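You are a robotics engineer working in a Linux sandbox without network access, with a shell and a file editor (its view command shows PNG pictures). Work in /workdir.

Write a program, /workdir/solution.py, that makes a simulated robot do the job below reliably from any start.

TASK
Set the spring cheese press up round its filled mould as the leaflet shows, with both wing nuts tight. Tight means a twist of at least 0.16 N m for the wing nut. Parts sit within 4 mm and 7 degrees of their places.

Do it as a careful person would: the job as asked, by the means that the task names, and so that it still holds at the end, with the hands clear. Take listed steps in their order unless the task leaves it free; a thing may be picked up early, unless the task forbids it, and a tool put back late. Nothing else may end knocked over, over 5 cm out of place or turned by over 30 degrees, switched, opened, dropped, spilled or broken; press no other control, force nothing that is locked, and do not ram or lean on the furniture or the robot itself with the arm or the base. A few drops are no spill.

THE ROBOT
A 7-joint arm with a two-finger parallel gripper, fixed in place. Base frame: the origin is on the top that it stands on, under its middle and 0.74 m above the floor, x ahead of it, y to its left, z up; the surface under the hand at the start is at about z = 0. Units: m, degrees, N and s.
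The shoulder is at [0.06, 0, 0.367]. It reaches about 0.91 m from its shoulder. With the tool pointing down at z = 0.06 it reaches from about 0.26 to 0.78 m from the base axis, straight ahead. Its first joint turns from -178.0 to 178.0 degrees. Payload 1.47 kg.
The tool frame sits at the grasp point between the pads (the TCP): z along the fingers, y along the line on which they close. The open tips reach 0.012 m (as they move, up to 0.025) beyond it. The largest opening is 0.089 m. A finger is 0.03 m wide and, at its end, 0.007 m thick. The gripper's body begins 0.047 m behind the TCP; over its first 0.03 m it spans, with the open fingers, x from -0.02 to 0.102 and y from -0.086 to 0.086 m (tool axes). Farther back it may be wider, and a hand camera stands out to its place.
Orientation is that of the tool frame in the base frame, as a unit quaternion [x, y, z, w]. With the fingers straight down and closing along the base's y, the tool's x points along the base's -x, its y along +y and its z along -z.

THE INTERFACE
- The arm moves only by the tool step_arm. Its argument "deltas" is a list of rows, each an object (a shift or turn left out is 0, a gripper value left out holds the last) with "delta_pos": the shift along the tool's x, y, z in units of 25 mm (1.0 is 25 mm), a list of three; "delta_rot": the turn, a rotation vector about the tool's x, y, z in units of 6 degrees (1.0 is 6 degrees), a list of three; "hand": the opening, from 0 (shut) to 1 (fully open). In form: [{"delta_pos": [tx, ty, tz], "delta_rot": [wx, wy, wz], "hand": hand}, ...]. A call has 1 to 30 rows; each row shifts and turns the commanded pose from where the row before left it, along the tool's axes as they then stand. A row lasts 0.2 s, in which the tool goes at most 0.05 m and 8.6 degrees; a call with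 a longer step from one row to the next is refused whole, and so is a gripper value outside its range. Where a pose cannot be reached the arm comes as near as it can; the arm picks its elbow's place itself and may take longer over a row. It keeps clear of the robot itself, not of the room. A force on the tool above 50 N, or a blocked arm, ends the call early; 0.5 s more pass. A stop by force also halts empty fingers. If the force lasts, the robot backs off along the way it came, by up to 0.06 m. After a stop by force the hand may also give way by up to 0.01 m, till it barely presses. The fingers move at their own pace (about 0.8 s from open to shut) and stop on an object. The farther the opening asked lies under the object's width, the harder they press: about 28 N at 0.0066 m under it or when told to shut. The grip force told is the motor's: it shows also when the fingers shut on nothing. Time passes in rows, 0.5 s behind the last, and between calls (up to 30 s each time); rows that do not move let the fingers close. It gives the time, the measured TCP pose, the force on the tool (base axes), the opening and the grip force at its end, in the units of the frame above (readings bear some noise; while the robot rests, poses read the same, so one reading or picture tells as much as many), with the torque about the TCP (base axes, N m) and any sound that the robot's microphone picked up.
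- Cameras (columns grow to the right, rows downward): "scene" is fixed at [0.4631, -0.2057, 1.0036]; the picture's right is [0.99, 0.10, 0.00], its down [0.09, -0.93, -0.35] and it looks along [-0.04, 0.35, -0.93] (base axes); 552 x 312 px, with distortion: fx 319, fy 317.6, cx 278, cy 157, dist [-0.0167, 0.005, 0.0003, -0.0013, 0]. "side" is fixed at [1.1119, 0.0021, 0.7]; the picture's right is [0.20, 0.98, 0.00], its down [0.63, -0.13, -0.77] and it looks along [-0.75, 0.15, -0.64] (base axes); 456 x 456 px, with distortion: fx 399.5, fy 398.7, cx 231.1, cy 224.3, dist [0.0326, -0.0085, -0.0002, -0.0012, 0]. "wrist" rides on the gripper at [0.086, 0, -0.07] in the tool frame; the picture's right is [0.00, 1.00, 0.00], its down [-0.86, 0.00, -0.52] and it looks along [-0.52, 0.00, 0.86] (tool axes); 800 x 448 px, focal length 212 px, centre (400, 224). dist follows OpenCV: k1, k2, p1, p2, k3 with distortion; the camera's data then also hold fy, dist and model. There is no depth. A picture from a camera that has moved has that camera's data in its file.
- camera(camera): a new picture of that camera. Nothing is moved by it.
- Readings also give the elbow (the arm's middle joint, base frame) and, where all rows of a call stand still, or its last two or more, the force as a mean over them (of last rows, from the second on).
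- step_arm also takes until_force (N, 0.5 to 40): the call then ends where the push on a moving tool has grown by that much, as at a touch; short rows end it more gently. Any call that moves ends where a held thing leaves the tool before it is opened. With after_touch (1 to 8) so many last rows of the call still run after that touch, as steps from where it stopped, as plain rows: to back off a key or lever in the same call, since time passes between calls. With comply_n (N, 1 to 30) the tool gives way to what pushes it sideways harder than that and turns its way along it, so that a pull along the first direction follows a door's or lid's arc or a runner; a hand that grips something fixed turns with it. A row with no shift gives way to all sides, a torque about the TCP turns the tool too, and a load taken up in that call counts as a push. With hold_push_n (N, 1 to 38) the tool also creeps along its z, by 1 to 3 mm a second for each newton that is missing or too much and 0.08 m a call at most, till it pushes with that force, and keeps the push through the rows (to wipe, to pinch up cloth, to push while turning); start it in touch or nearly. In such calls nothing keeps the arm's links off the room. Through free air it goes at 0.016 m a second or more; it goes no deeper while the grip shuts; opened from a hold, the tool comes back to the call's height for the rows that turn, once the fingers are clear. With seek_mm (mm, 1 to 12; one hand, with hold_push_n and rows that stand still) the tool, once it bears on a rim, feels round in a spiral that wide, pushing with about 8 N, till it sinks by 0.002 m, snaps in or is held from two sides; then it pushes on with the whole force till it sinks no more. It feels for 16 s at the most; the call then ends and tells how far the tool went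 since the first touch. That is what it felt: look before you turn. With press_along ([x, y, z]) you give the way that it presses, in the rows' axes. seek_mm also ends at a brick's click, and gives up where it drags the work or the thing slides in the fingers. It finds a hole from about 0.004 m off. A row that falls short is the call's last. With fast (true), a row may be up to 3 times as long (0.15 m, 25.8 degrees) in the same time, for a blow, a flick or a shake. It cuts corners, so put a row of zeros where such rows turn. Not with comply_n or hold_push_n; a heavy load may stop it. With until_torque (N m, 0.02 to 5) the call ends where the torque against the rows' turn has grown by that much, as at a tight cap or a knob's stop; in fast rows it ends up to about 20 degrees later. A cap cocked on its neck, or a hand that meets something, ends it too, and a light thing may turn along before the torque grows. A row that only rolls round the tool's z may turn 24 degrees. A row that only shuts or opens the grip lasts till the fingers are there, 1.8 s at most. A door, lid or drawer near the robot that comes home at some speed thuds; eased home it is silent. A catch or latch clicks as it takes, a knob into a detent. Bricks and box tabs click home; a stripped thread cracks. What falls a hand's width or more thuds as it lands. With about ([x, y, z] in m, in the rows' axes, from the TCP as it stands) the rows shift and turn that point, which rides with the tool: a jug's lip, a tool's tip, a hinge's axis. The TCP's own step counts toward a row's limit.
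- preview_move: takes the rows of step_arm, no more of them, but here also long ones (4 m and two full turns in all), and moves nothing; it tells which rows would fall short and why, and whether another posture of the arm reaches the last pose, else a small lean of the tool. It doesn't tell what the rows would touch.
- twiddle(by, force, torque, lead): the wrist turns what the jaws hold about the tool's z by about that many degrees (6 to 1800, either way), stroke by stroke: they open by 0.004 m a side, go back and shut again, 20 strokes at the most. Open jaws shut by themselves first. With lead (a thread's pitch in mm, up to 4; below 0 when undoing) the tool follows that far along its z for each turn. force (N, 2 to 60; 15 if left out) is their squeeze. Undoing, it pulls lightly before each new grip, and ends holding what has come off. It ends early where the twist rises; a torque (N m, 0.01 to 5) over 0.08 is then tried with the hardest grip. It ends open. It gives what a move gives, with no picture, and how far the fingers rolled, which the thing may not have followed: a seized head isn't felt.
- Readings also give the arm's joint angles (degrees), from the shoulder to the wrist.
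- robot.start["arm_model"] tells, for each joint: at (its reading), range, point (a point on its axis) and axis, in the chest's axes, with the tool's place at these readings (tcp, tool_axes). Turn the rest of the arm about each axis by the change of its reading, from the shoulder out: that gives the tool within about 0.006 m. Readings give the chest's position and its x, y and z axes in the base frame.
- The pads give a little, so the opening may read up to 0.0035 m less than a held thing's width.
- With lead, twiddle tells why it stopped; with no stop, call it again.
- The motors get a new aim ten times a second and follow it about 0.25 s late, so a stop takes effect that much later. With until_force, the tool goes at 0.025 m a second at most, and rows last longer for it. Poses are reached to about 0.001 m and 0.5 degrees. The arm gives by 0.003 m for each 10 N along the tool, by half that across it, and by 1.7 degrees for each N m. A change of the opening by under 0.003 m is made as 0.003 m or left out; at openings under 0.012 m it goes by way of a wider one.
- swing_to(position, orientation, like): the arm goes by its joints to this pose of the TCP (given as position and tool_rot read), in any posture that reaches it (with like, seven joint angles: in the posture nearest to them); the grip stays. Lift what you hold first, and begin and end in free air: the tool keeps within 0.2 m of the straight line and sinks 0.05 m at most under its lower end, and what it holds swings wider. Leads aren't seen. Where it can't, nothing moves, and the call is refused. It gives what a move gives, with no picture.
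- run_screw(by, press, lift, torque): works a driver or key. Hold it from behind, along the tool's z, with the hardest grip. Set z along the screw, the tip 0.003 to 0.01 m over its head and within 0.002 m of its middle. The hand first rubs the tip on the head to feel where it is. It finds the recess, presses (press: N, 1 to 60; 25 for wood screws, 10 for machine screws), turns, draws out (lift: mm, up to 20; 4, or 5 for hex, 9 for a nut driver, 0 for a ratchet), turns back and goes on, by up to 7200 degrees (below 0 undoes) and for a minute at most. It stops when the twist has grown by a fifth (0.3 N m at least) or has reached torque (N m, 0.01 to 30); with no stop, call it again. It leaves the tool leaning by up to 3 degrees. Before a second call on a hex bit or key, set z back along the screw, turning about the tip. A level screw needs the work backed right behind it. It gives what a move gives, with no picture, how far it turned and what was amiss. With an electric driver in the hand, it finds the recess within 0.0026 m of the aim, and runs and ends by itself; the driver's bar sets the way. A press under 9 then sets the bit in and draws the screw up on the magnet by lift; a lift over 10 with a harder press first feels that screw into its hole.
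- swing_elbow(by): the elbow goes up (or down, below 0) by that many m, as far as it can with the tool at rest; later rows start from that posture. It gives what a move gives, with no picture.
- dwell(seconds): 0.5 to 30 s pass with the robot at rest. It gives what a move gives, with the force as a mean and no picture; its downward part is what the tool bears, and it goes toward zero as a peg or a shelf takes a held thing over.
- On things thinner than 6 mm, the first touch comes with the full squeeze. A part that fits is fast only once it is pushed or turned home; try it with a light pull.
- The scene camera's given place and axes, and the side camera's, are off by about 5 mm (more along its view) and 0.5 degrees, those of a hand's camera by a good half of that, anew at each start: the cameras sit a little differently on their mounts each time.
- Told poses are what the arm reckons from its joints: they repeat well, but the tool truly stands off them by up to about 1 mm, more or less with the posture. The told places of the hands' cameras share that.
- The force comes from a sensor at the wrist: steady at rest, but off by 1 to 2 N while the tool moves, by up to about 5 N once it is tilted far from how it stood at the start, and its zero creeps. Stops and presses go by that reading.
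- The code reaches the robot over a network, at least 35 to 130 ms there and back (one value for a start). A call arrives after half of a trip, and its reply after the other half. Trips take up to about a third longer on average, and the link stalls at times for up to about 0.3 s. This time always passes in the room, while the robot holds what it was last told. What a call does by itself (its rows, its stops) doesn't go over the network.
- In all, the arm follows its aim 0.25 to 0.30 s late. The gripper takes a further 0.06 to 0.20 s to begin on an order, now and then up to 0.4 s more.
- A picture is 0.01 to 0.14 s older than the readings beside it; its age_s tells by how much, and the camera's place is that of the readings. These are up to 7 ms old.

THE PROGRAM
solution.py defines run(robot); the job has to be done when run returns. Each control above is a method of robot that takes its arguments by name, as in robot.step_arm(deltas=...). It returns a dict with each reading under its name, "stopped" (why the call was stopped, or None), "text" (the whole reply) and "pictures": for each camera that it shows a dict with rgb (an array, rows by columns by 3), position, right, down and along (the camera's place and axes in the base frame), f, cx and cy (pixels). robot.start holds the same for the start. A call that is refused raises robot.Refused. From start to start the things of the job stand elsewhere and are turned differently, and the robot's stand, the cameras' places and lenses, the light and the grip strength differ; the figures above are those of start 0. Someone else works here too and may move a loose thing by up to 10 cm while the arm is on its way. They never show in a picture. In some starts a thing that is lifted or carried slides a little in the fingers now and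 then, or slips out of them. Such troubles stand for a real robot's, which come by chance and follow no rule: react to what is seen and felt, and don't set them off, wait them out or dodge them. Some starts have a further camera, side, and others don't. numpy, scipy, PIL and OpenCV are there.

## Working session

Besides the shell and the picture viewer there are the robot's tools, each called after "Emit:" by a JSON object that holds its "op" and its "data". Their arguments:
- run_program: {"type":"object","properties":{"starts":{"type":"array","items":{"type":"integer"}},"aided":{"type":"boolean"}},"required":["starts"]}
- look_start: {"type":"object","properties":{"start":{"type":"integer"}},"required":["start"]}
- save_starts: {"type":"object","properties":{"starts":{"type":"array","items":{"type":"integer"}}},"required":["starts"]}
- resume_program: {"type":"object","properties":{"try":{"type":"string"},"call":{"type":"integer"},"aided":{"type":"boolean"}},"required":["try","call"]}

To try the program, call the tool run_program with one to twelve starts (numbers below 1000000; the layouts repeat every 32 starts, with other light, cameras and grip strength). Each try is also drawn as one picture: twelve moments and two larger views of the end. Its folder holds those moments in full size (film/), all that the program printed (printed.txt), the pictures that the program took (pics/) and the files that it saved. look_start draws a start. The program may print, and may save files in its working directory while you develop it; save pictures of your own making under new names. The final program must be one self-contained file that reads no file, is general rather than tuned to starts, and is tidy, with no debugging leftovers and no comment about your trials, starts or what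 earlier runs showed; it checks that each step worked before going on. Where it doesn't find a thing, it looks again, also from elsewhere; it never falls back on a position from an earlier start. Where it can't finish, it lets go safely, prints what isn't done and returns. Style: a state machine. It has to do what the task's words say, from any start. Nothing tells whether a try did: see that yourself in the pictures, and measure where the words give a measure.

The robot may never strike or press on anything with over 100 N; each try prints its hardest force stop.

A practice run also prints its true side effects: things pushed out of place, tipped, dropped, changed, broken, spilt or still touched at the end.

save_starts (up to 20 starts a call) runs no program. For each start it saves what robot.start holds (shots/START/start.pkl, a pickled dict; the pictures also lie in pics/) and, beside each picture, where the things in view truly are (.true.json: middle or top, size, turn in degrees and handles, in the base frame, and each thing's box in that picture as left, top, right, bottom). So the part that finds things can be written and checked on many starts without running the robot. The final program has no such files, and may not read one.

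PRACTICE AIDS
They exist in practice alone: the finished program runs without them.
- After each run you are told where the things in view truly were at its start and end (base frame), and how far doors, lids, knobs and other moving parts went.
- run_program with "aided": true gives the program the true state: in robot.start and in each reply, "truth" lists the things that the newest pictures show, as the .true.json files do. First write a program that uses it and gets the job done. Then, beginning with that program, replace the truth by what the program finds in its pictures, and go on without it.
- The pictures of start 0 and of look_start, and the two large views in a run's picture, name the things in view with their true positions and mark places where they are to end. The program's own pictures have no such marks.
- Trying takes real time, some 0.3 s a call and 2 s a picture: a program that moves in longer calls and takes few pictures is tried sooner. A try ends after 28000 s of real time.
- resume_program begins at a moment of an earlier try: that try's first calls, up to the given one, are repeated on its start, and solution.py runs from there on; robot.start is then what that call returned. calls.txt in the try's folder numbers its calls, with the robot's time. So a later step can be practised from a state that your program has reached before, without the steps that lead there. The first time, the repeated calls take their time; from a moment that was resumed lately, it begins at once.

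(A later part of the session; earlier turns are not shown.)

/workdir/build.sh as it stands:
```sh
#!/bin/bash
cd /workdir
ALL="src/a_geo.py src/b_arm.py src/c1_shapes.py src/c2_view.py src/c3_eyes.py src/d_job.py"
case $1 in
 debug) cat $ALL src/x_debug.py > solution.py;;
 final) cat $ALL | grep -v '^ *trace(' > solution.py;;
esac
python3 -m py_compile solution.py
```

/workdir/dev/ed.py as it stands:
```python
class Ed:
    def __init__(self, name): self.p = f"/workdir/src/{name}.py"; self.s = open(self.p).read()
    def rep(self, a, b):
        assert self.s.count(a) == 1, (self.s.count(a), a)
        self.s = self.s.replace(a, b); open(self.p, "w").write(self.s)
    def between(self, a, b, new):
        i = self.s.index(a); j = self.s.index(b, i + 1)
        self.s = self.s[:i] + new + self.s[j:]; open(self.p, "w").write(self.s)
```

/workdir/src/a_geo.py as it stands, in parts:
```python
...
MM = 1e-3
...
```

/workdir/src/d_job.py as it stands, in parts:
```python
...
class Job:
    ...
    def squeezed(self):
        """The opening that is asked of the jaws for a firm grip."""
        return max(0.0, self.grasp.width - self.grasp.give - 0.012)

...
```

```bash
cd /workdir && grep -n -m1 -B4 -A6 "SETBACK" runs/021_start15/log.txt | cut -c1-250; grep -n -m1 -A12 "STATE align drip" runs/025_start138/log.txt | cut -c1-200;  grep -n -m1 -A12 "STATE align drip" runs/020_start4/log.txt | cut -c1-200; grep -h -E " w -?(0\.0|0\.000[0-9]*|[0-9.]+e-0[0-9]) \[" -r runs/*/log.txt | head -5 | cut -c1-200
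```

```text
80-  FIT drip dish q 0.63 err [ 0.2 -0.3  0. ] yaw 0.0 lean 0/0
81-  72.2 follow p [0.2222 0.1355 0.0375] e [0.2 0.2 0.5] [-0.1  0.1  0. ] F [ 0.3 -0.5  0.3] T [ 0.09  0.02 -0.03] w 0.0239 [ 41  16   0 161  -4  23  -1]   [('until_force', 8)]
82-  73.5 set_jaws p [0.2223 0.1353 0.0373] e [0.3 0.  0.3] [-0.2  0.1  0. ] F [ 0.6 -0.7  0.4] T [ 0.01 -0.04 -0.02] w 0.0048 [ 41  16   0 161  -4  23   0]   
83-  74.8 follow p [0.2219 0.135  0.0618] e [0. 0. 0.] [0. 0. 0.] F [ 0.1 -0.4  0.1] T [ 0.08  0.01 -0.03] w 0.0 [ 40   9   0 162  -3  28  -1] stopped in row 2: the held thing left the tool; the commanded pose is   
84:SETBACK the hand did not get there
85-STATE recover drip dish
86-  75.9 rest p [0.222  0.1349 0.0617] e [ 0.1 -0.1 -0.1] [-0.   0.1 -0. ] F [ 0.  -0.3  0.1] T [ 0.06  0.   -0.01] w 0.0 [ 40   9   0 162  -3  28  -1]   
87-  79.4 follow p [0.2212 0.1344 0.264 ] e [-0.8 -0.5  1. ] [0.1 0.1 0. ] F [ 0.6 -0.2 -0.1] T [ 0.04  0.08 -0.04] w 0.0 [ 40 -31   2 154  -1  77  -4]   
88-STATE survey drip dish
89-  81.0 set_jaws p [0.2212 0.1344 0.2637] e [-0.8 -0.5  0.7] [ 0.1  0.  -0. ] F [ 0.4 -0.4  0. ] T [ 0.06  0.05 -0.03] w 0.0888 [ 40 -31   2 154  -1  77  -4]   
90-  PIC 13 
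81:STATE align drip dish
82-  PIC 13 
83-  HAND drip dish q 0.49 err [-0.7  0.6 -1.3] yaw 0.0 lean 4/4
84-  FIT base q 0.47 err [-0.1 -1.1 -0.2] yaw -0.4 lean 0/0
85-  91.0 follow p [0.3756 0.1752 0.0959] e [ 0.1 -0.5  0.4] [-0.1 -0.2  0. ] F [ 0.8 -1.1 -0.8] T [ 0.08  0.09 -0.06] w 0.0027 [ 22  20   0 134  19  47  25]   [('until_force', 8)]
86-  PIC 14 
87-  HAND drip dish q 0.50 err [-1.5  0.3 -0.9] yaw 0.0 lean 1/1
88-  FIT base q 0.39 err [-0.7 -0.6 -0.6] yaw -0.2 lean 0/0
89-  92.2 follow p [0.375  0.1759 0.0871] e [-0.1 -0.2  0.6] [-0.   0.1  0.1] F [ 1.2 -1.  -0.8] T [ 0.09  0.14 -0.04] w 0.0027 [ 22  21   1 134  19  45  24]   [('until_force', 8)]
90-STATE enter drip dish
91-  93.0 follow p [0.3749 0.1757 0.0855] e [-0.2 -0.4  0. ] [-0.   0.2  0. ] F [ 1.1 -1.2 -0.9] T [ 0.1   0.13 -0.05] w 0.0027 [ 22  21   1 134  19  44  24]   
92-  95.6 follow p [0.3754 0.1756 0.0756] e [ 0.3 -0.5  0.1] [-0.   0.1  0.1] F [ 1.  -1.2 -1. ] T [ 0.11  0.14 -0.06] w 0.0027 [ 24  23  -1 134  21  43  23]   [('until_force', 7)]
93-LOWER 0 0 [0.3865 0.2258 0.0351] [ 1.  -1.2 -1. ]
90:STATE align drip dish
91-  PIC 13 
92-  HAND drip dish q 0.51 err [-0.8 -0.1 -1. ] yaw 0.0 lean 3/4
93-  FIT base q 0.55 err [-0.2  0.1 -0.3] yaw -0.5 lean 0/0
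94-  90.4 follow p [0.467  0.2253 0.0965] e [-0.1  0.2  0.1] [-0.1  0.1 -0.1] F [ 0.2  0.1 -1. ] T [ 0.03 -0.02  0.  ] w 0.0026 [ 34  29   2 121 -32  44 -50]   [('until_force', 8)]
95-  PIC 14 
96-  HAND drip dish q 0.49 err [-0.3 -0.5 -1. ] yaw 0.0 lean 1/0
97-  FIT base q 0.44 err [-0.4  1.1 -1.2] yaw -0.0 lean 0/0
98-  91.7 follow p [0.4661 0.2258 0.086 ] e [-0.4 -0.3  0.1] [-0.1 -0.  -0.1] F [ 0.4 -0.1 -1.1] T [0.05 0.01 0.01] w 0.0026 [ 35  30   2 120 -33  43 -49]   [('until_force', 8)]
99-STATE enter drip dish
100-  92.6 follow p [0.4662 0.2258 0.0843] e [-0.3 -0.3 -0.6] [-0.3 -0.1 -0.1] F [ 0.   0.  -1.1] T [ 0.03 -0.05  0.01] w 0.0026 [ 35  30   2 120 -33  43 -49]   
101-  95.2 follow p [0.466  0.2264 0.0755] e [-0.5  0.3  0.6] [-0.1 -0.  -0.1] F [ 0.2 -0.2 -1.1] T [ 0.06 -0.04  0.  ] w 0.0026 [ 35  32   1 120 -34  42 -48]   [('until_force', 7)]
102-LOWER 0 0 [0.418  0.2034 0.0356] [ 0.2 -0.2 -1.1]
  74.8 follow p [0.2219 0.135  0.0618] e [0. 0. 0.] [0. 0. 0.] F [ 0.1 -0.4  0.1] T [ 0.08  0.01 -0.03] w 0.0 [ 40   9   0 162  -3  28  -1] stopped in row 2: the held thing left the tool; the commande
  75.9 rest p [0.222  0.1349 0.0617] e [ 0.1 -0.1 -0.1] [-0.   0.1 -0. ] F [ 0.  -0.3  0.1] T [ 0.06  0.   -0.01] w 0.0 [ 40   9   0 162  -3  28  -1]   
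  79.4 follow p [0.2212 0.1344 0.264 ] e [-0.8 -0.5  1. ] [0.1 0.1 0. ] F [ 0.6 -0.2 -0.1] T [ 0.04  0.08 -0.04] w 0.0 [ 40 -31   2 154  -1  77  -4]   
```

```bash
cd /workdir && grep -h -A2 "STATE recover" runs/0[123]*/log.txt | grep -E "STATE|rest" | paste - - | sed -E 's/STATE recover ([a-z ]+)\t.* w ([0-9.]+) .*/\1 \2/' | sort | uniq -c
```

```text
      1   101.9 rest p [ 0.2736 -0.2899  0.3097] e [ 1.4  0.8 -0.3] [ 0.1 -0.2  0.3] F [-0.2 -0.4 -0.4] T [ 0.06 -0.02 -0.02] w 0.0885 [-53 -20  -1 140   0  60  60]   	STATE recover mould
      1   104.4 rest p [0.1352 0.2828 0.1911] e [ 0.3  0.  -0.6] [-0.2  0.2 -0.1] F [ 0.6 -0.1 -0.1] T [ 0.    0.08 -0.02] w 0.022 [ 71 -14   6 154  -1  49 -13]   	STATE recover cross bar
      1   11.6 rest p [ 0.4607 -0.0482  0.3451] e [0. 0. 0.] [0. 0. 0.] F [ 0.1  0.  -0.1] T [0.01 0.01 0.  ] w 0.0888 [-94 -51  66 124  45  85 135]   	STATE recover None
      1   110.1 rest p [0.1311 0.3059 0.1001] e [ 0.4 -0.2  0.1] [0.1 0.1 0.1] F [-0.1  0.3 -0.3] T [-0.05 -0.01 -0.01] w 0.0887 [ 73   7   4 152   0  30   2]   	STATE recover wing nut
      1   113.0 rest p [0.1521 0.2758 0.2006] e [0.2 0.2 0.1] [-0.2  0.   0. ] F [-0.4 -0.3  0. ] T [ 0.04 -0.05  0.01] w 0.0719 [ 68 -15   4 154   1  51  -4]   	STATE recover mould
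      1   115.7 rest p [0.3599 0.1608 0.31  ] e [0.2 0.4 0. ] [-0.1 -0.1  0.1] F [-0.4 -0.2 -0.3] T [ 0.03 -0.06 -0.01] w 0.0885 [ 28 -24   0 143   0  61 -85]   	STATE recover mould
      1   118.5 rest p [0.2053 0.4904 0.1868] e [-0.3 -0.5 -0.3] [-0.1 -0.1  0.1] F [ 0.1 -0.4 -0.2] T [ 0.03  0.01 -0.01] w 0.022 [ 74  24   2 108  -7  57 -26]   	STATE recover spring
      1   118.6 rest p [0.2159 0.2193 0.1399] e [ 0.1  0.  -0.1] [0. 0. 0.] F [-0.1 -0.1 -0.3] T [ 0.   -0.01  0.01] w 0.0716 [ 51  -8   4 161   0  37  -5]   	STATE recover wing nut
      1   126.3 rest p [0.4043 0.1045 0.3101] e [-0.4 -0.1  0.1] [0.1 0.2 0.2] F [ 0.1 -0.2 -0.4] T [0.03 0.01 0.  ] w 0.0235 [ 18 -20  -1 140   0  60 -35]   	STATE recover cross bar
      1   127.7 rest p [ 0.1994 -0.31    0.31  ] e [0.5 0.3 0. ] [ 0.1 -0.1 -0.1] F [-0.3  0.  -0.2] T [ 0.01 -0.05  0.  ] w 0.0885 [-65 -24  -1 143   0  61  85]   	STATE recover mould
      1   127.9 rest p [0.324  0.2611 0.1999] e [ 0.   0.1 -0.3] [0. 0. 0.] F [0.4 0.2 0.3] T [-0.03  0.06  0.  ] w 0.0715 [ 42  -3   3 143   0  46   0]   	STATE recover follower
      1   139.0 rest p [0.4055 0.1    0.3101] e [-0.2 -0.1  0.1] [ 0.3  0.1 -0.1] F [-0.2 -0.2  0. ] T [ 0.03 -0.03 -0.01] w 0.0885 [ 16 -20   0 140   0  60 -60]   	STATE recover wing nut
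      1   139.4 rest p [0.2416 0.1817 0.1403] e [-0.1 -0.1 -0.1] [0. 0. 0.] F [ 0.2 -0.4 -0.2] T [ 0.05  0.03 -0.01] w 0.0715 [ 44 -10   1 163   0  38   0]   	STATE recover wing nut
      1   14.6 rest p [ 0.4607 -0.0482  0.3451] e [0. 0. 0.] [0. 0. 0.] F [-0.1  0.1 -0.1] T [-0.01 -0.01  0.  ] w 0.0888 [-94 -51  66 124  45  85 135]   	STATE recover None
      1   16.5 rest p [0.4168 0.1297 0.3305] e [-0.3 -0.4  0.5] [-0.1 -0.  -0.2] F [ 0.1 -0.3  0. ] T [0.05 0.01 0.  ] w 0.0887 [ 18 -17   2 134   0  63 155]   	STATE recover spring
      1   164.2 rest p [ 0.0519 -0.4704  0.0599] e [0.6 0.2 0.5] [ 0.1  0.2 -0.1] F [-0.2  0.  -0.5] T [ 0.   -0.03  0.01] w 0.049 [-88  30  -3 127   4  23  63]   	STATE recover wing nut
      1   164.8 rest p [0.0664 0.5308 0.0539] e [ 0.   0.1 -0.1] [0. 0. 0.] F [-0.3 -0.3  0. ] T [ 0.03 -0.05  0.  ] w 0.018 [ 87  38   2 113  -2  29  -1]   	STATE recover spring
      1   168.0 rest p [ 0.1228 -0.5284  0.0552] e [-0.2  0.6 -0.5] [0.2 0.1 0. ] F [ 0.5 -0.4 -0.1] T [ 0.06  0.06 -0.01] w 0.0144 [-82  38  -1 113   2  29 -84]   	STATE recover spring
      1   169.3 rest p [0.2332 0.3953 0.2077] e [ 0.  -0.2 -0.3] [0. 0. 0.] F [0.1 0.  0.1] T [ 0.    0.01 -0.01] w 0.0715 [ 65   3   2 135   0  42   6]   	STATE recover follower
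      1   17.6 rest p [ 0.4607 -0.0482  0.3451] e [0. 0. 0.] [0. 0. 0.] F [ 0.   0.1 -0.2] T [-0.01  0.   -0.01] w 0.0888 [-94 -51  66 124  45  85 135]   	STATE recover None
      1   172.7 rest p [ 0.1228 -0.5275  0.2628] e [ 0.   0.9 -0.2] [ 0.  -0.1 -0. ] F [ 0.5  0.  -0.2] T [0.   0.07 0.  ] w 0.0144 [-81  15  -3 108   1  56 -84]   	STATE recover spring
      1   184.5 rest p [ 0.1241 -0.3049  0.1395] e [ 0.   0.  -0.1] [0. 0. 0.] F [-0.5 -0.3 -0.1] T [ 0.04 -0.08 -0.02] w 0.0185 [ 25  40 -94 156  61  47  13]   	STATE recover wing nut
      1   186.5 rest p [0.3628 0.0672 0.1403] e [ 0.2  0.1 -0.1] [ 0.1 -0.   0. ] F [0.2 0.  0.1] T [-0.01  0.02  0.02] w 0.0182 [-91  39  94 157 -61  46  62]   	STATE recover cross bar
      1   190.3 rest p [0.2071 0.4858 0.2578] e [-0.4 -0.5 -0.3] [0.  0.1 0.1] F [-0.5  0.1  0.2] T [-0.02 -0.08  0.01] w 0.0325 [ 70  11   3 115   0  54   1]   	STATE recover spring
      1   191.4 rest p [0.3677 0.1637 0.0545] e [0.3 0.1 0.1] [ 0.2 -0.1 -0. ] F [-0.4  0.1 -0.3] T [-0.01 -0.04  0.  ] w 0.0179 [ 28  19   0 153   0   8  30]   	STATE recover spring
      1   2.3 rest p [ 0.4607 -0.0482  0.3451] e [ 0.  -0.1  0. ] [ 0.  -0.  -0.1] F [ 0.1 -0.2  0. ] T [0.02 0.01 0.  ] w 0.0888 [-94 -51  66 124  45  85 135]   	STATE recover None
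      1   20.6 rest p [ 0.4607 -0.0482  0.3451] e [0. 0. 0.] [0. 0. 0.] F [ 0.1  0.  -0.2] T [ 0.01  0.02 -0.01] w 0.0888 [-94 -51  66 124  45  85 135]   	STATE recover wing nut
      1   207.0 rest p [0.0894 0.3391 0.3098] e [-0.2  0.4 -0.2] [ 0.1  0.1 -0.3] F [-0.3 -0.2  0.2] T [ 0.04 -0.05  0.02] w 0.0319 [ 83 -24   2 143   1  61 -36]   	STATE recover spring
      1   216.1 rest p [ 0.0211 -0.4178  0.0558] e [0.1 0.2 0.1] [0.  0.2 0.2] F [ 0.4 -0.5 -0.5] T [0.07 0.05 0.01] w 0.0152 [-93  25  -2 138   2  16  -7]   	STATE recover spring
      1   220.5 rest p [0.3429 0.2223 0.31  ] e [ 0.  -0.3  0. ] [0.1 0.1 0. ] F [-0.3  0.   0.2] T [-0.01 -0.06  0.01] w 0.0325 [ 37 -20   1 140   1  60  59]   	STATE recover spring
      1   227.1 rest p [ 0.6243 -0.202   0.1398] e [0.1 0.  0. ] [0. 0. 0.] F [0.4 0.2 0.3] T [-0.04  0.07  0.  ] w 0.022 [-19  38   0  96   0  47 -20]   	STATE recover cross bar
      1   227.2 rest p [ 0.6868 -0.0442  0.0649] e [-0.4  0.6  0.2] [ 0.1 -0.1 -0.1] F [ 0.5 -0.3 -0.1] T [ 0.02  0.06 -0.01] w 0.0324 [-4 51  0 86  0 43 -4]   	STATE recover cross bar
      1   232.8 rest p [-0.0601  0.305   0.1117] e [ 0.2  0.1 -0.7] [-0.   0.2  0. ] F [-0.7  0.3 -0.7] T [-0.07 -0.14  0.02] w 0.0148 [ 59  24  58 140 -41  55   0]   	STATE recover spring
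      1   233.3 rest p [0.7047 0.185  0.0654] e [-0.5 -0.1  0.7] [0.1 0.  0.1] F [-0.2  0.2  0.2] T [-0.03 -0.03  0.  ] w 0.0319 [16 60  0 69  0 51  1]   	STATE recover wing nut
      1   233.7 rest p [0.3033 0.0564 0.0647] e [-0.4 -0.4 -0.1] [-0.1  0.2  0. ] F [ 0.3  0.1 -0.1] T [-0.01  0.05  0.  ] w 0.0319 [-79  35  70 163 -85  33  41]   	STATE recover wing nut
      1   235.0 rest p [0.0891 0.3389 0.3098] e [-0.5  0.2 -0.2] [-0.1  0.2  0.1] F [-0.4  0.2  0.3] T [-0.04 -0.07  0.02] w 0.0325 [ 83 -24   2 143   1  61 -86]   	STATE recover spring
      1   238.5 rest p [-0.0617  0.3076  0.2207] e [-0.2 -0.2 -0.6] [0.1 0.  0.1] F [-0.5  0.2 -1.1] T [-0.1  -0.12  0.02] w 0.0148 [ 45  12  75 130 -21  75 -18]   	STATE recover drip dish
      1   246.2 rest p [0.4795 0.2214 0.0617] e [ 0.   0.  -0.1] [0. 0. 0.] F [-0.5  0.1  0.6] T [-0.02 -0.07  0.  ] w 0.0179 [ 28  30   0 127   0  23 -70]   	STATE recover wing nut
      1   251.2 rest p [0.3648 0.1504 0.3101] e [-0.3  0.3  0.1] [ 0.2 -0.1 -0.1] F [-0.1 -0.1  0.3] T [ 0.01 -0.02  0.01] w 0.0319 [ 27 -24  -1 144   0  61  86]   	STATE recover spring
      1   255.1 rest p [ 0.0204 -0.4198  0.0559] e [0.4 0.2 0.2] [0. 0. 0.] F [ 0.5 -0.4 -0.2] T [0.06 0.06 0.  ] w 0.0152 [-94  26  -2 138   2  17  -7]   	STATE recover spring
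      1   260.5 rest p [0.6063 0.2373 0.0806] e [-0.5 -0.5  0.7] [-0.1  0.   0.1] F [ 0.3 -0.1  0.4] T [0.02 0.04 0.  ] w 0.052 [24 44  0 96  0 40 24]   	STATE recover wing nut
      1   266.1 rest p [0.0918 0.3591 0.3102] e [0.4 0.5 0.2] [-0.1  0.  -0. ] F [-0.3  0.1  0.4] T [-0.02 -0.05  0.01] w 0.0325 [ 84 -20   1 140   1  60 -60]   	STATE recover spring
      1   279.8 rest p [0.277  0.2615 0.3102] e [-0.6  0.3  0.2] [-0.2 -0.1 -0.1] F [-0.6 -0.2  0.3] T [ 0.02 -0.1   0.02] w 0.0319 [ 48 -24   2 143   1  61  35]   	STATE recover spring
      1   297.7 rest p [ 0.0204 -0.4201  0.0562] e [-0.6 -0.1  0.5] [0.2 0.1 0.2] F [ 0.5 -0.3 -0.3] T [0.04 0.07 0.  ] w 0.0152 [-94  26  -1 138   2  17  -7]   	STATE recover spring
      1   302.7 rest p [ 0.0296 -0.4191  0.3601] e [-0.1  0.   0.1] [ 0.2  0.1 -0.1] F [0.  0.6 0.2] T [-0.08 -0.01  0.  ] w 0.0415 [-92 -10  -1 123   0  68  13]   	STATE recover follower
      1   308.1 rest p [0.4493 0.4076 0.0653] e [0.3 0.1 0.5] [-0.1 -0.2  0.3] F [-0.1  0.5 -0.2] T [-0.08 -0.02  0.01] w 0.0315 [ 46  41   0 105  -1  34 -13]   	STATE recover spring
      1   312.9 rest p [0.1952 0.3969 0.0548] e [ 0.  -0.1  0. ] [0. 0. 0.] F [ 0.3  0.  -0.4] T [0.   0.02 0.02] w 0.0181 [ 70  26   1 138  -1  16  47]   	STATE recover None
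      1   318.8 rest p [ 0.4314 -0.3565  0.0545] e [ 0.   0.2 -0.2] [0. 0. 0.] F [ 0.  -0.1 -0.1] T [ 0.01  0.   -0.01] w 0.0183 [-42  36  -1 117   1  27   2]   	STATE recover collar
      1   340.7 rest p [ 0.0196 -0.4199  0.0558] e [-0.4  0.1  0.1] [ 0.1  0.1 -0.2] F [ 0.4 -0.5 -0.1] T [0.08 0.05 0.  ] w 0.0152 [-94  26  -2 138   2  17  -7]   	STATE recover spring
      1   362.1 rest p [0.329  0.393  0.1911] e [ 0.7  0.3 -0.1] [ 0.   0.  -0.2] F [-0.1  0.2 -0.6] T [-0.06 -0.02  0.02] w 0.003 [ 54  12   1 126   0  41  39]   	STATE recover drip dish
      1   376.8 rest p [0.5799 0.0521 0.0534] e [ 0.3  0.2 -0.1] [ 0.1  0.1 -0. ] F [-0.2 -0.8  0. ] T [ 0.13 -0.04 -0.02] w 0.054 [  6  37   0 115   0  28 153]   	STATE recover drip dish
      1   379.8 rest p [ 0.0199 -0.4187  0.0557] e [-0.1  0.3 -0. ] [0.1 0.1 0. ] F [ 0.2 -0.3  0. ] T [0.03 0.02 0.  ] w 0.0152 [-93  26  -2 138   2  17  -7]   	STATE recover None
      1   385.8 rest p [ 0.2943 -0.711   0.0288] e [-0.5  0.2  0.2] [-0.1  0.1  0.1] F [ 0.5 -0.1  0.1] T [ 0.02  0.07 -0.02] w 0.039 [-96  85  55  56 -83  53  57]   	STATE recover wing nut
      1   388.9 rest p [ 0.2776 -0.3909  0.1406] e [0.3 0.1 0.3] [ 0.1  0.3 -0.2] F [-0.9  0.8  0. ] T [-0.11 -0.13  0.01] w 0.0413 [-61  15   0 133   0  32  91]   	STATE recover wing nut
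      1   41.1 rest p [ 0.4386 -0.1988  0.0313] e [ 0.1  0.2 -0.1] [-0.  -0.2  0.2] F [ 0.   0.1 -0.1] T [ 0.   -0.02 -0.01] w 0.0235 [-27  31  -1 136   2  14  61]   	STATE recover drip dish
      1   431.3 rest p [ 0.4168 -0.3765  0.0579] e [0.1 0.1 0.1] [ 0.1  0.1 -0.1] F [-3.1  1.1 -1. ] T [-0.12 -0.3   0.17] w 0.0295 [-51  65  -1 132 -11 -81  -2]   	STATE recover mould
      1   431.6 rest p [ 0.2875 -0.4023  0.1407] e [-0.   0.1  0.4] [-0.2  0.1 -0.1] F [-0.4  0.5  0.1] T [-0.08 -0.07  0.01] w 0.0413 [-56  17  -5 130   2  33  59]   	STATE recover wing nut
      1   441.9 rest p [ 0.2948 -0.7151  0.0278] e [-0.   0.3 -0.8] [-0.3  0.1  0.1] F [0.4 0.  0.3] T [ 0.02  0.03 -0.01] w 0.039 [-71  71  -2  62   4  26  -4]   	STATE recover wing nut
      1   456.5 rest p [0.584  0.1475 0.1292] e [-0.2  0.1 -0.1] [-0.1 -0.1 -0.1] F [ 0.3 -0.4  0. ] T [0.02 0.05 0.07] w 0.0545 [  4  50   1 136 -22 -70  -3]   	STATE recover mould
      1   457.4 rest p [0.4932 0.2821 0.1317] e [0.1 0.2 0.2] [-0.  -0.  -0.2] F [ 0.2  0.4 -0.6] T [ 0.01 -0.09 -0.05] w 0.0545 [ 43  49   2 141  23 -75   3]   	STATE recover drip dish
      1   458.3 rest p [ 0.2941 -0.711   0.0532] e [-0.  -0.  -0.4] [-0.1  0.1  0. ] F [-0.3  0.2  0. ] T [-0.03 -0.05  0.04] w 0.0163 [-97  82  56  59 -82  54  58]   	STATE recover mould
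      1   464.6 rest p [0.5789 0.038  0.0545] e [-0.3  0.2  1. ] [-0.2 -0.  -0. ] F [ 0.   0.1 -0.2] T [-0.02 -0.02  0.02] w 0.0551 [  5  37  -1 116   1  27  69]   	STATE recover wing nut
      1   467.9 rest p [-0.0396  0.5347  0.0594] e [-0.1  0.   0.1] [-0.1  0.1  0.1] F [-1.1  0.8  0.6] T [ 0.07 -0.01 -0.06] w 0.0295 [ 86  64   2 126 -28 -73  -7]   	STATE recover wing nut
      1   469.4 rest p [ 0.2886 -0.4014  0.1406] e [-0.1  0.2  0.5] [0.1 0.1 0. ] F [-0.2  0.3  0.1] T [-0.05 -0.05  0.01] w 0.0413 [-58  17  -2 130   1  33  59]   	STATE recover follower
      1   483.6 rest p [ 0.031  -0.5009  0.132 ] e [ 0.1  0.3 -0.3] [-0.1 -0.1  0. ] F [ 0.7 -0.1 -1.4] T [-0.18  0.06 -0.08] w 0.0536 [-94  49  -4 145  -9 -79   1]   	STATE recover mould
      1   496.5 rest p [0.3616 0.3987 0.2536] e [-0.5 -0.3 -0.3] [0.1 0.1 0. ] F [ 0.   0.6 -0.3] T [-0.11 -0.02  0.01] w 0.0562 [ 70  11 -18 117   4  53 175]   	STATE recover wing nut
      1   498.6 rest p [ 0.2973 -0.715   0.0277] e [-0.2  0.2 -0.9] [-0.  -0.2  0.2] F [0.4 0.1 0. ] T [-0.02  0.05 -0.03] w 0.039 [-73  73   0  58  16  32 -39]   	STATE recover wing nut
      1   498.8 rest p [ 0.27   -0.0398  0.2559] e [-0.1 -0.3  0.6] [ 0.  -0.1 -0. ] F [ 0.  -0.4  0.6] T [0.06 0.01 0.  ] w 0.0532 [-18 -54   7 170   7  64 -17]   	STATE recover wing nut
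      1   499.7 rest p [0.3622 0.3992 0.2635] e [0.6 0.5 0.5] [0. 0. 0.] F [-0.3  0.  -0.1] T [-0.02 -0.05  0.01] w 0.0889 [ 70  10 -18 116   4  54 175]   	STATE recover wing nut
      1   5.5 rest p [ 0.4607 -0.0482  0.3451] e [0. 0. 0.] [0. 0. 0.] F [-0.1  0.2  0.1] T [-0.02  0.    0.  ] w 0.0888 [-94 -51  66 124  45  85 135]   	STATE recover None
      1   502.3 rest p [ 0.2696 -0.0397  0.2627] e [-0.4  0.1 -0.3] [0. 0. 0.] F [0.  0.1 0.3] T [-0.02  0.02 -0.02] w 0.0887 [-18 -54   7 169   7  66 -17]   	STATE recover wing nut
      1   502.3 rest p [0.2261 0.3509 0.2391] e [ -0.2  -1.4 -10.7] [-0.3  0.2 -0. ] F [ 0.   0.  -0.1] T [ 0.01 -0.02 -0.02] w 0.0555 [-14 -34  75 139  39  57 175]   	STATE recover wing nut
      1   502.5 rest p [0.3622 0.3992 0.2635] e [0. 0. 0.] [0. 0. 0.] F [-0.1  0.  -0.2] T [-0.02 -0.03  0.01] w 0.0889 [ 70  10 -18 116   4  54 175]   	STATE recover wing nut
      1   505.1 rest p [ 0.2696 -0.0397  0.2627] e [ 0.   0.  -0.3] [0. 0. 0.] F [ 0.1 -0.2  0.5] T [ 0.02  0.02 -0.02] w 0.0887 [-18 -54   7 169   7  66 -17]   	STATE recover wing nut
      1   505.3 rest p [0.3622 0.3992 0.2635] e [0. 0. 0.] [0. 0. 0.] F [-0.3  0.   0. ] T [-0.01 -0.05  0.01] w 0.0889 [ 70  10 -18 116   4  54 175]   	STATE recover wing nut
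      1   506.0 rest p [0.2261 0.3509 0.2391] e [  0.    0.  -23.9] [0. 0. 0.] F [ 0.2  0.2 -0.2] T [-0.02  0.02 -0.02] w 0.0884 [-14 -34  75 139  39  57 175]   	STATE recover wing nut
      1   508.0 rest p [ 0.2696 -0.0397  0.2627] e [ 0.   0.  -0.3] [0. 0. 0.] F [ 0.1 -0.3  0.4] T [ 0.04  0.01 -0.01] w 0.0887 [-18 -54   7 169   7  66 -17]   	STATE recover wing nut
      1   508.1 rest p [0.3622 0.3992 0.2635] e [0. 0. 0.] [0. 0. 0.] F [-0.2  0.  -0.1] T [-0.01 -0.03  0.01] w 0.0889 [ 70  10 -18 116   4  54 175]   	STATE recover wing nut
      1   509.1 rest p [0.2261 0.3509 0.2391] e [  0.    0.  -23.9] [0. 0. 0.] F [ 0.1  0.2 -0.2] T [-0.02  0.   -0.02] w 0.0884 [-14 -34  75 139  39  57 175]   	STATE recover wing nut
      1   510.9 rest p [ 0.2697 -0.0396  0.2637] e [0.1 0.1 0.7] [0. 0. 0.] F [0.  0.  0.8] T [ 0.    0.02 -0.01] w 0.0887 [-18 -55   7 168   7  66 -17]   	STATE recover wing nut
      1   510.9 rest p [0.3622 0.3992 0.2635] e [0. 0. 0.] [0. 0. 0.] F [-0.2  0.  -0.1] T [-0.02 -0.04  0.01] w 0.0889 [ 70  10 -18 116   4  54 175]   	STATE recover wing nut
      1   512.1 rest p [0.2261 0.3509 0.2391] e [  0.    0.  -23.9] [0. 0. 0.] F [ 0.   0.1 -0.4] T [-0.01 -0.01 -0.02] w 0.0884 [-14 -34  75 139  39  57 175]   	STATE recover wing nut
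      1   513.7 rest p [ 0.2697 -0.0396  0.2637] e [0. 0. 0.] [0. 0. 0.] F [0.4 0.2 0.8] T [-0.02  0.07 -0.01] w 0.0887 [-18 -55   7 168   7  66 -17]   	STATE recover wing nut
      1   513.7 rest p [0.3622 0.3992 0.2635] e [0. 0. 0.] [0. 0. 0.] F [-0.2  0.  -0.3] T [-0.01 -0.03  0.01] w 0.0889 [ 70  10 -18 116   4  54 175]   	STATE recover None
      1   515.2 rest p [0.2261 0.3509 0.2391] e [  0.    0.  -23.9] [0. 0. 0.] F [ 0.   0.  -0.2] T [ 0.   -0.01 -0.02] w 0.0884 [-14 -34  75 139  39  57 175]   	STATE recover wing nut
      1   516.6 rest p [ 0.2697 -0.0396  0.2637] e [0. 0. 0.] [0. 0. 0.] F [ 0.  -0.1  0.8] T [ 0.02  0.01 -0.01] w 0.0887 [-18 -55   7 168   7  66 -17]   	STATE recover spring
      1   518.2 rest p [0.2261 0.3509 0.2391] e [  0.    0.  -23.9] [0. 0. 0.] F [-0.1 -0.1  0. ] T [ 0.01 -0.03 -0.03] w 0.0884 [-14 -34  75 139  39  57 175]   	STATE recover wing nut
      1   518.3 rest p [ 0.699  -0.3303  0.0583] e [-0.4  0.2 -0.2] [-0.2  0.1  0.1] F [-0.1 -0.2 -0.6] T [ 0.04 -0.02  0.  ] w 0.0396 [-27  65   0  65  -1  41   4]   	STATE recover mould
      1   518.4 rest p [ 0.5916 -0.014   0.0282] e [ 0.8 -0.8  4.7] [ 0.  -0.2 -0.2] F [-0.1 -0.1 -0.4] T [ 0.01 -0.01  0.02] w 0.0545 [ -2  42   0 112   0  26  66]   	STATE recover wing nut
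      1   521.3 rest p [0.2261 0.3509 0.2391] e [  0.    0.  -23.9] [0. 0. 0.] F [ 0.3  0.1 -0.3] T [-0.01  0.03 -0.02] w 0.0884 [-14 -34  75 139  39  57 175]   	STATE recover wing nut
      1   55.0 rest p [0.3746 0.1747 0.3101] e [-0.2 -0.3  0.1] [0. 0. 0.] F [ 0.5 -0.4 -0.1] T [ 0.07  0.08 -0.01] w 0.0235 [ 29 -20   0 140   0  60 -60]   	STATE recover drip dish
      1   552.9 rest p [ 0.3069 -0.7135  0.0323] e [ 0.6 -1.   5.1] [-0.1 -0.5 -0.1] F [0.5 0.  0. ] T [ 0.    0.07 -0.03] w 0.0582 [-87  87  53  45 -80  59  73]   	STATE recover wing nut
      1   573.6 rest p [ 0.5849 -0.0153  0.0293] e [3.2 0.6 5.8] [-0.   0.3  0.2] F [ 0.   0.  -0.5] T [-0.01  0.    0.01] w 0.0535 [ -2  41   0 113   0  26  84]   	STATE recover wing nut
      1   59.7 rest p [0.2124 0.0664 0.1021] e [-0.3  0.3  0.2] [ 0.2  0.2 -0.1] F [-0.3 -0.3  0.4] T [ 0.06 -0.06 -0.02] w 0.0885 [ 23  -9   2 172  -2  37  -3]   	STATE recover mould
      1   612.6 rest p [ 0.3101 -0.7188  0.0307] e [ 0.3 -1.2  3.5] [-0.2 -0.2 -0.1] F [0.5 0.  0. ] T [ 0.    0.06 -0.04] w 0.0582 [-67  80  -1  42 -19  46  60]   	STATE recover wing nut
      1   628.2 rest p [0.6438 0.0066 0.1276] e [-0.2  0.1 -0.2] [-0.1 -0.2  0.1] F [-0.2  0.1 -0.4] T [ 0.   -0.04  0.  ] w 0.0335 [  0  37   1 100  -1  43 -94]   	STATE recover wing nut
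      1   630.4 rest p [ 0.5768 -0.0172  0.0277] e [ 2.2 -0.3  4.2] [0.1 0.1 0.1] F [-0.3  0.  -0.2] T [-0.01 -0.04  0.02] w 0.0535 [ -2  41   0 115   0  24 109]   	STATE recover wing nut
      1   64.8 rest p [ 0.3322 -0.2359  0.3094] e [ 0.5  0.3 -0.6] [-0.2  0.   0.1] F [0.2 0.2 0.1] T [-0.02  0.02  0.  ] w 0.0246 [-42 -20   1 140   0  60  60]   	STATE recover wing nut
      1   670.4 rest p [ 0.3075 -0.728   0.0288] e [0.  0.  0.2] [ 0.  -0.2 -0.2] F [ 0.6 -0.1  0.1] T [ 0.02  0.07 -0.03] w 0.039 [-75  83   1  37  17  46 -53]   	STATE recover wing nut
      1   687.6 rest p [ 0.5693 -0.0152  0.0282] e [ 1.7 -0.4  4.7] [ 0.5 -0.2  0. ] F [ 0.  -0.3 -0.4] T [ 0.04 -0.01  0.02] w 0.0545 [ -2  40   1 117   0  23 132]   	STATE recover wing nut
      1   691.4 rest p [0.6536 0.092  0.1337] e [-1.1 -0.2 -0.3] [0. 0. 0.] F [-0.2 -0.1 -0.2] T [ 0.04 -0.02 -0.03] w 0.0536 [  6  51   2 128  -4 -63  -1]   	STATE recover wing nut
      1   729.2 rest p [ 0.3161 -0.7244  0.0303] e [ 0.  -1.5  3.1] [-0.4  0.1 -0.1] F [ 1.   0.3 -0.3] T [-0.04  0.12 -0.06] w 0.0576 [-86  88  52  42 -77  55  58]   	
      1   73.1 rest p [0.2082 0.0979 0.0672] e [-0.5 -0.4  0.2] [0.1 0.1 0.1] F [ 0.2  0.3 -0.2] T [-0.06  0.04  0.01] w 0.0241 [ 31   4   2 169   2  27   1]   	STATE recover drip dish
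      1   73.4 rest p [ 0.4416 -0.1978  0.0315] e [0.1 0.2 0.1] [-0.3  0.  -0.2] F [ 0.2  0.  -0.1] T [ 0.01  0.02 -0.01] w 0.0235 [-26  31  -1 135   1  14  62]   	STATE recover mould
      1   74.3 rest p [ 0.2402 -0.021   0.0621] e [-0.6  0.1  0.1] [0.2 0.  0.2] F [ 0.  -0.1 -1. ] T [-0.05 -0.02  0.  ] w 0.0019 [ -7   6   1 168  -5  26  -1]   	STATE recover cross bar
      1   743.8 rest p [ 0.5663 -0.0109  0.0291] e [ 2.8 -1.   5.6] [ 0.4 -0.1  0.1] F [-0.1 -0.3 -0.5] T [ 0.04 -0.03  0.03] w 0.0545 [ -2  39   0 118   1  23 141]   	STATE recover wing nut
      1   75.6 rest p [ 0.3139 -0.2264  0.3097] e [ 0.8  0.5 -0.3] [ 0.  -0.3 -0.1] F [-0.2 -0.1 -0.1] T [ 0.01 -0.02 -0.02] w 0.0885 [-41 -24   0 144   0  61  35]   	STATE recover mould
      1   75.9 rest p [0.222  0.1349 0.0617] e [ 0.1 -0.1 -0.1] [-0.   0.1 -0. ] F [ 0.  -0.3  0.1] T [ 0.06  0.   -0.01] w 0.0 [ 40   9   0 162  -3  28  -1]   	STATE recover mould
      1   796.8 rest p [-0.1061  0.4522  0.0545] e [-0.3  0.2  1. ] [ 0.3 -0.   0.2] F [ 0.2 -0.7  2. ] T [ 0.   -0.07 -0.01] w 0.0561 [ 49  63  63 119 -76  55 -16]   	STATE recover wing nut
      1   8.6 rest p [ 0.4607 -0.0482  0.3451] e [0. 0. 0.] [0. 0. 0.] F [ 0.1 -0.2 -0.1] T [ 0.03  0.02 -0.01] w 0.0888 [-94 -51  66 124  45  85 135]   	STATE recover None
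      1   803.2 rest p [ 0.5653 -0.0052  0.0291] e [ 2.9 -1.1  5.6] [ 0.5 -0.1  0.1] F [-0.3 -0.3 -0.4] T [ 0.04 -0.05  0.02] w 0.0541 [ -1  39   0 118   1  23 151]   	STATE recover drip dish
      1   843.5 rest p [-0.1034  0.4526  0.0544] e [ 0.  -0.1  0.9] [0.  0.1 0.1] F [ 0.5 -1.   1.9] T [ 0.03 -0.03 -0.02] w 0.0555 [ 50  60  61 119 -73  53 -15]   	STATE recover wing nut
      1   884.7 rest p [-0.1032  0.4528  0.0539] e [ 0.2 -0.   0.4] [ 0.2 -0.  -0.1] F [ 0.8 -0.9  1.9] T [ 0.01  0.01 -0.03] w 0.0555 [ 50  61  61 119 -74  53 -14]   	STATE recover wing nut
      1   89.9 rest p [0.3993 0.0238 0.3101] e [ 0.3 -0.7  0.1] [-0.1 -0.   0. ] F [-0.2  0.  -0.2] T [ 0.   -0.03 -0.01] w 0.0885 [  5 -24   0 144   0  61 -35]   	STATE recover mould
      1   90.7 rest p [ 0.3745 -0.175   0.3098] e [-0.3 -0.1 -0.2] [0.1 0.1 0.1] F [-0.2 -0.4 -0.1] T [ 0.07 -0.04 -0.01] w 0.0239 [-29 -20   0 140   0  60  35]   	STATE recover drip dish
      1   910.1 rest p [0.4097 0.0875 0.3099] e [ 0.4 -0.1 -0.1] [ 0.1 -0.   0.2] F [ 0.   0.3 -0.9] T [-0.04  0.    0.  ] w 0.0887 [ 14 -20   0 140   0  60  35]   	STATE recover cross bar
      1   95.0 rest p [0.2146 0.3609 0.0979] e [-0.3 -0.3  0.1] [-0.1  0.1  0.1] F [-0.2 -0.6  0.2] T [ 0.08 -0.02  0.01] w 0.0887 [ 67  14   0 145   0  21   6]   	STATE recover None
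      6 STATE look_round None	STATE recover None
      1 STATE look_round None	STATE recover cross bar
      1 STATE look_round None	STATE recover spring
      1 STATE recover cross bar	STATE recover spring
      2 STATE recover wing nut	STATE recover wing nut
```

```bash
cd /workdir && python3 - <<'E'
import sys; sys.path.insert(0,'dev')
from ed import Ed
Ed('b_arm').rep("return self.width - self.give - min(4 * MM, self.width / 2) < width < self.width + 4 * MM", "return self.width - self.give - 4 * MM < width < self.width + 4 * MM")
Ed('d_job').rep("self.arm.width > self.squeezed() + 2.5 * MM", "self.arm.width > self.squeezed() + MM")
E
grep -n "4 \* MM < width" src/b_arm.py; grep -n "squeezed() + MM" src/d_job.py; ./build.sh debug
```

```text
87:        return self.width - self.give - 4 * MM < width < self.width + 4 * MM
90:        return self.hold is not None and self.arm.width > self.squeezed() + MM
```

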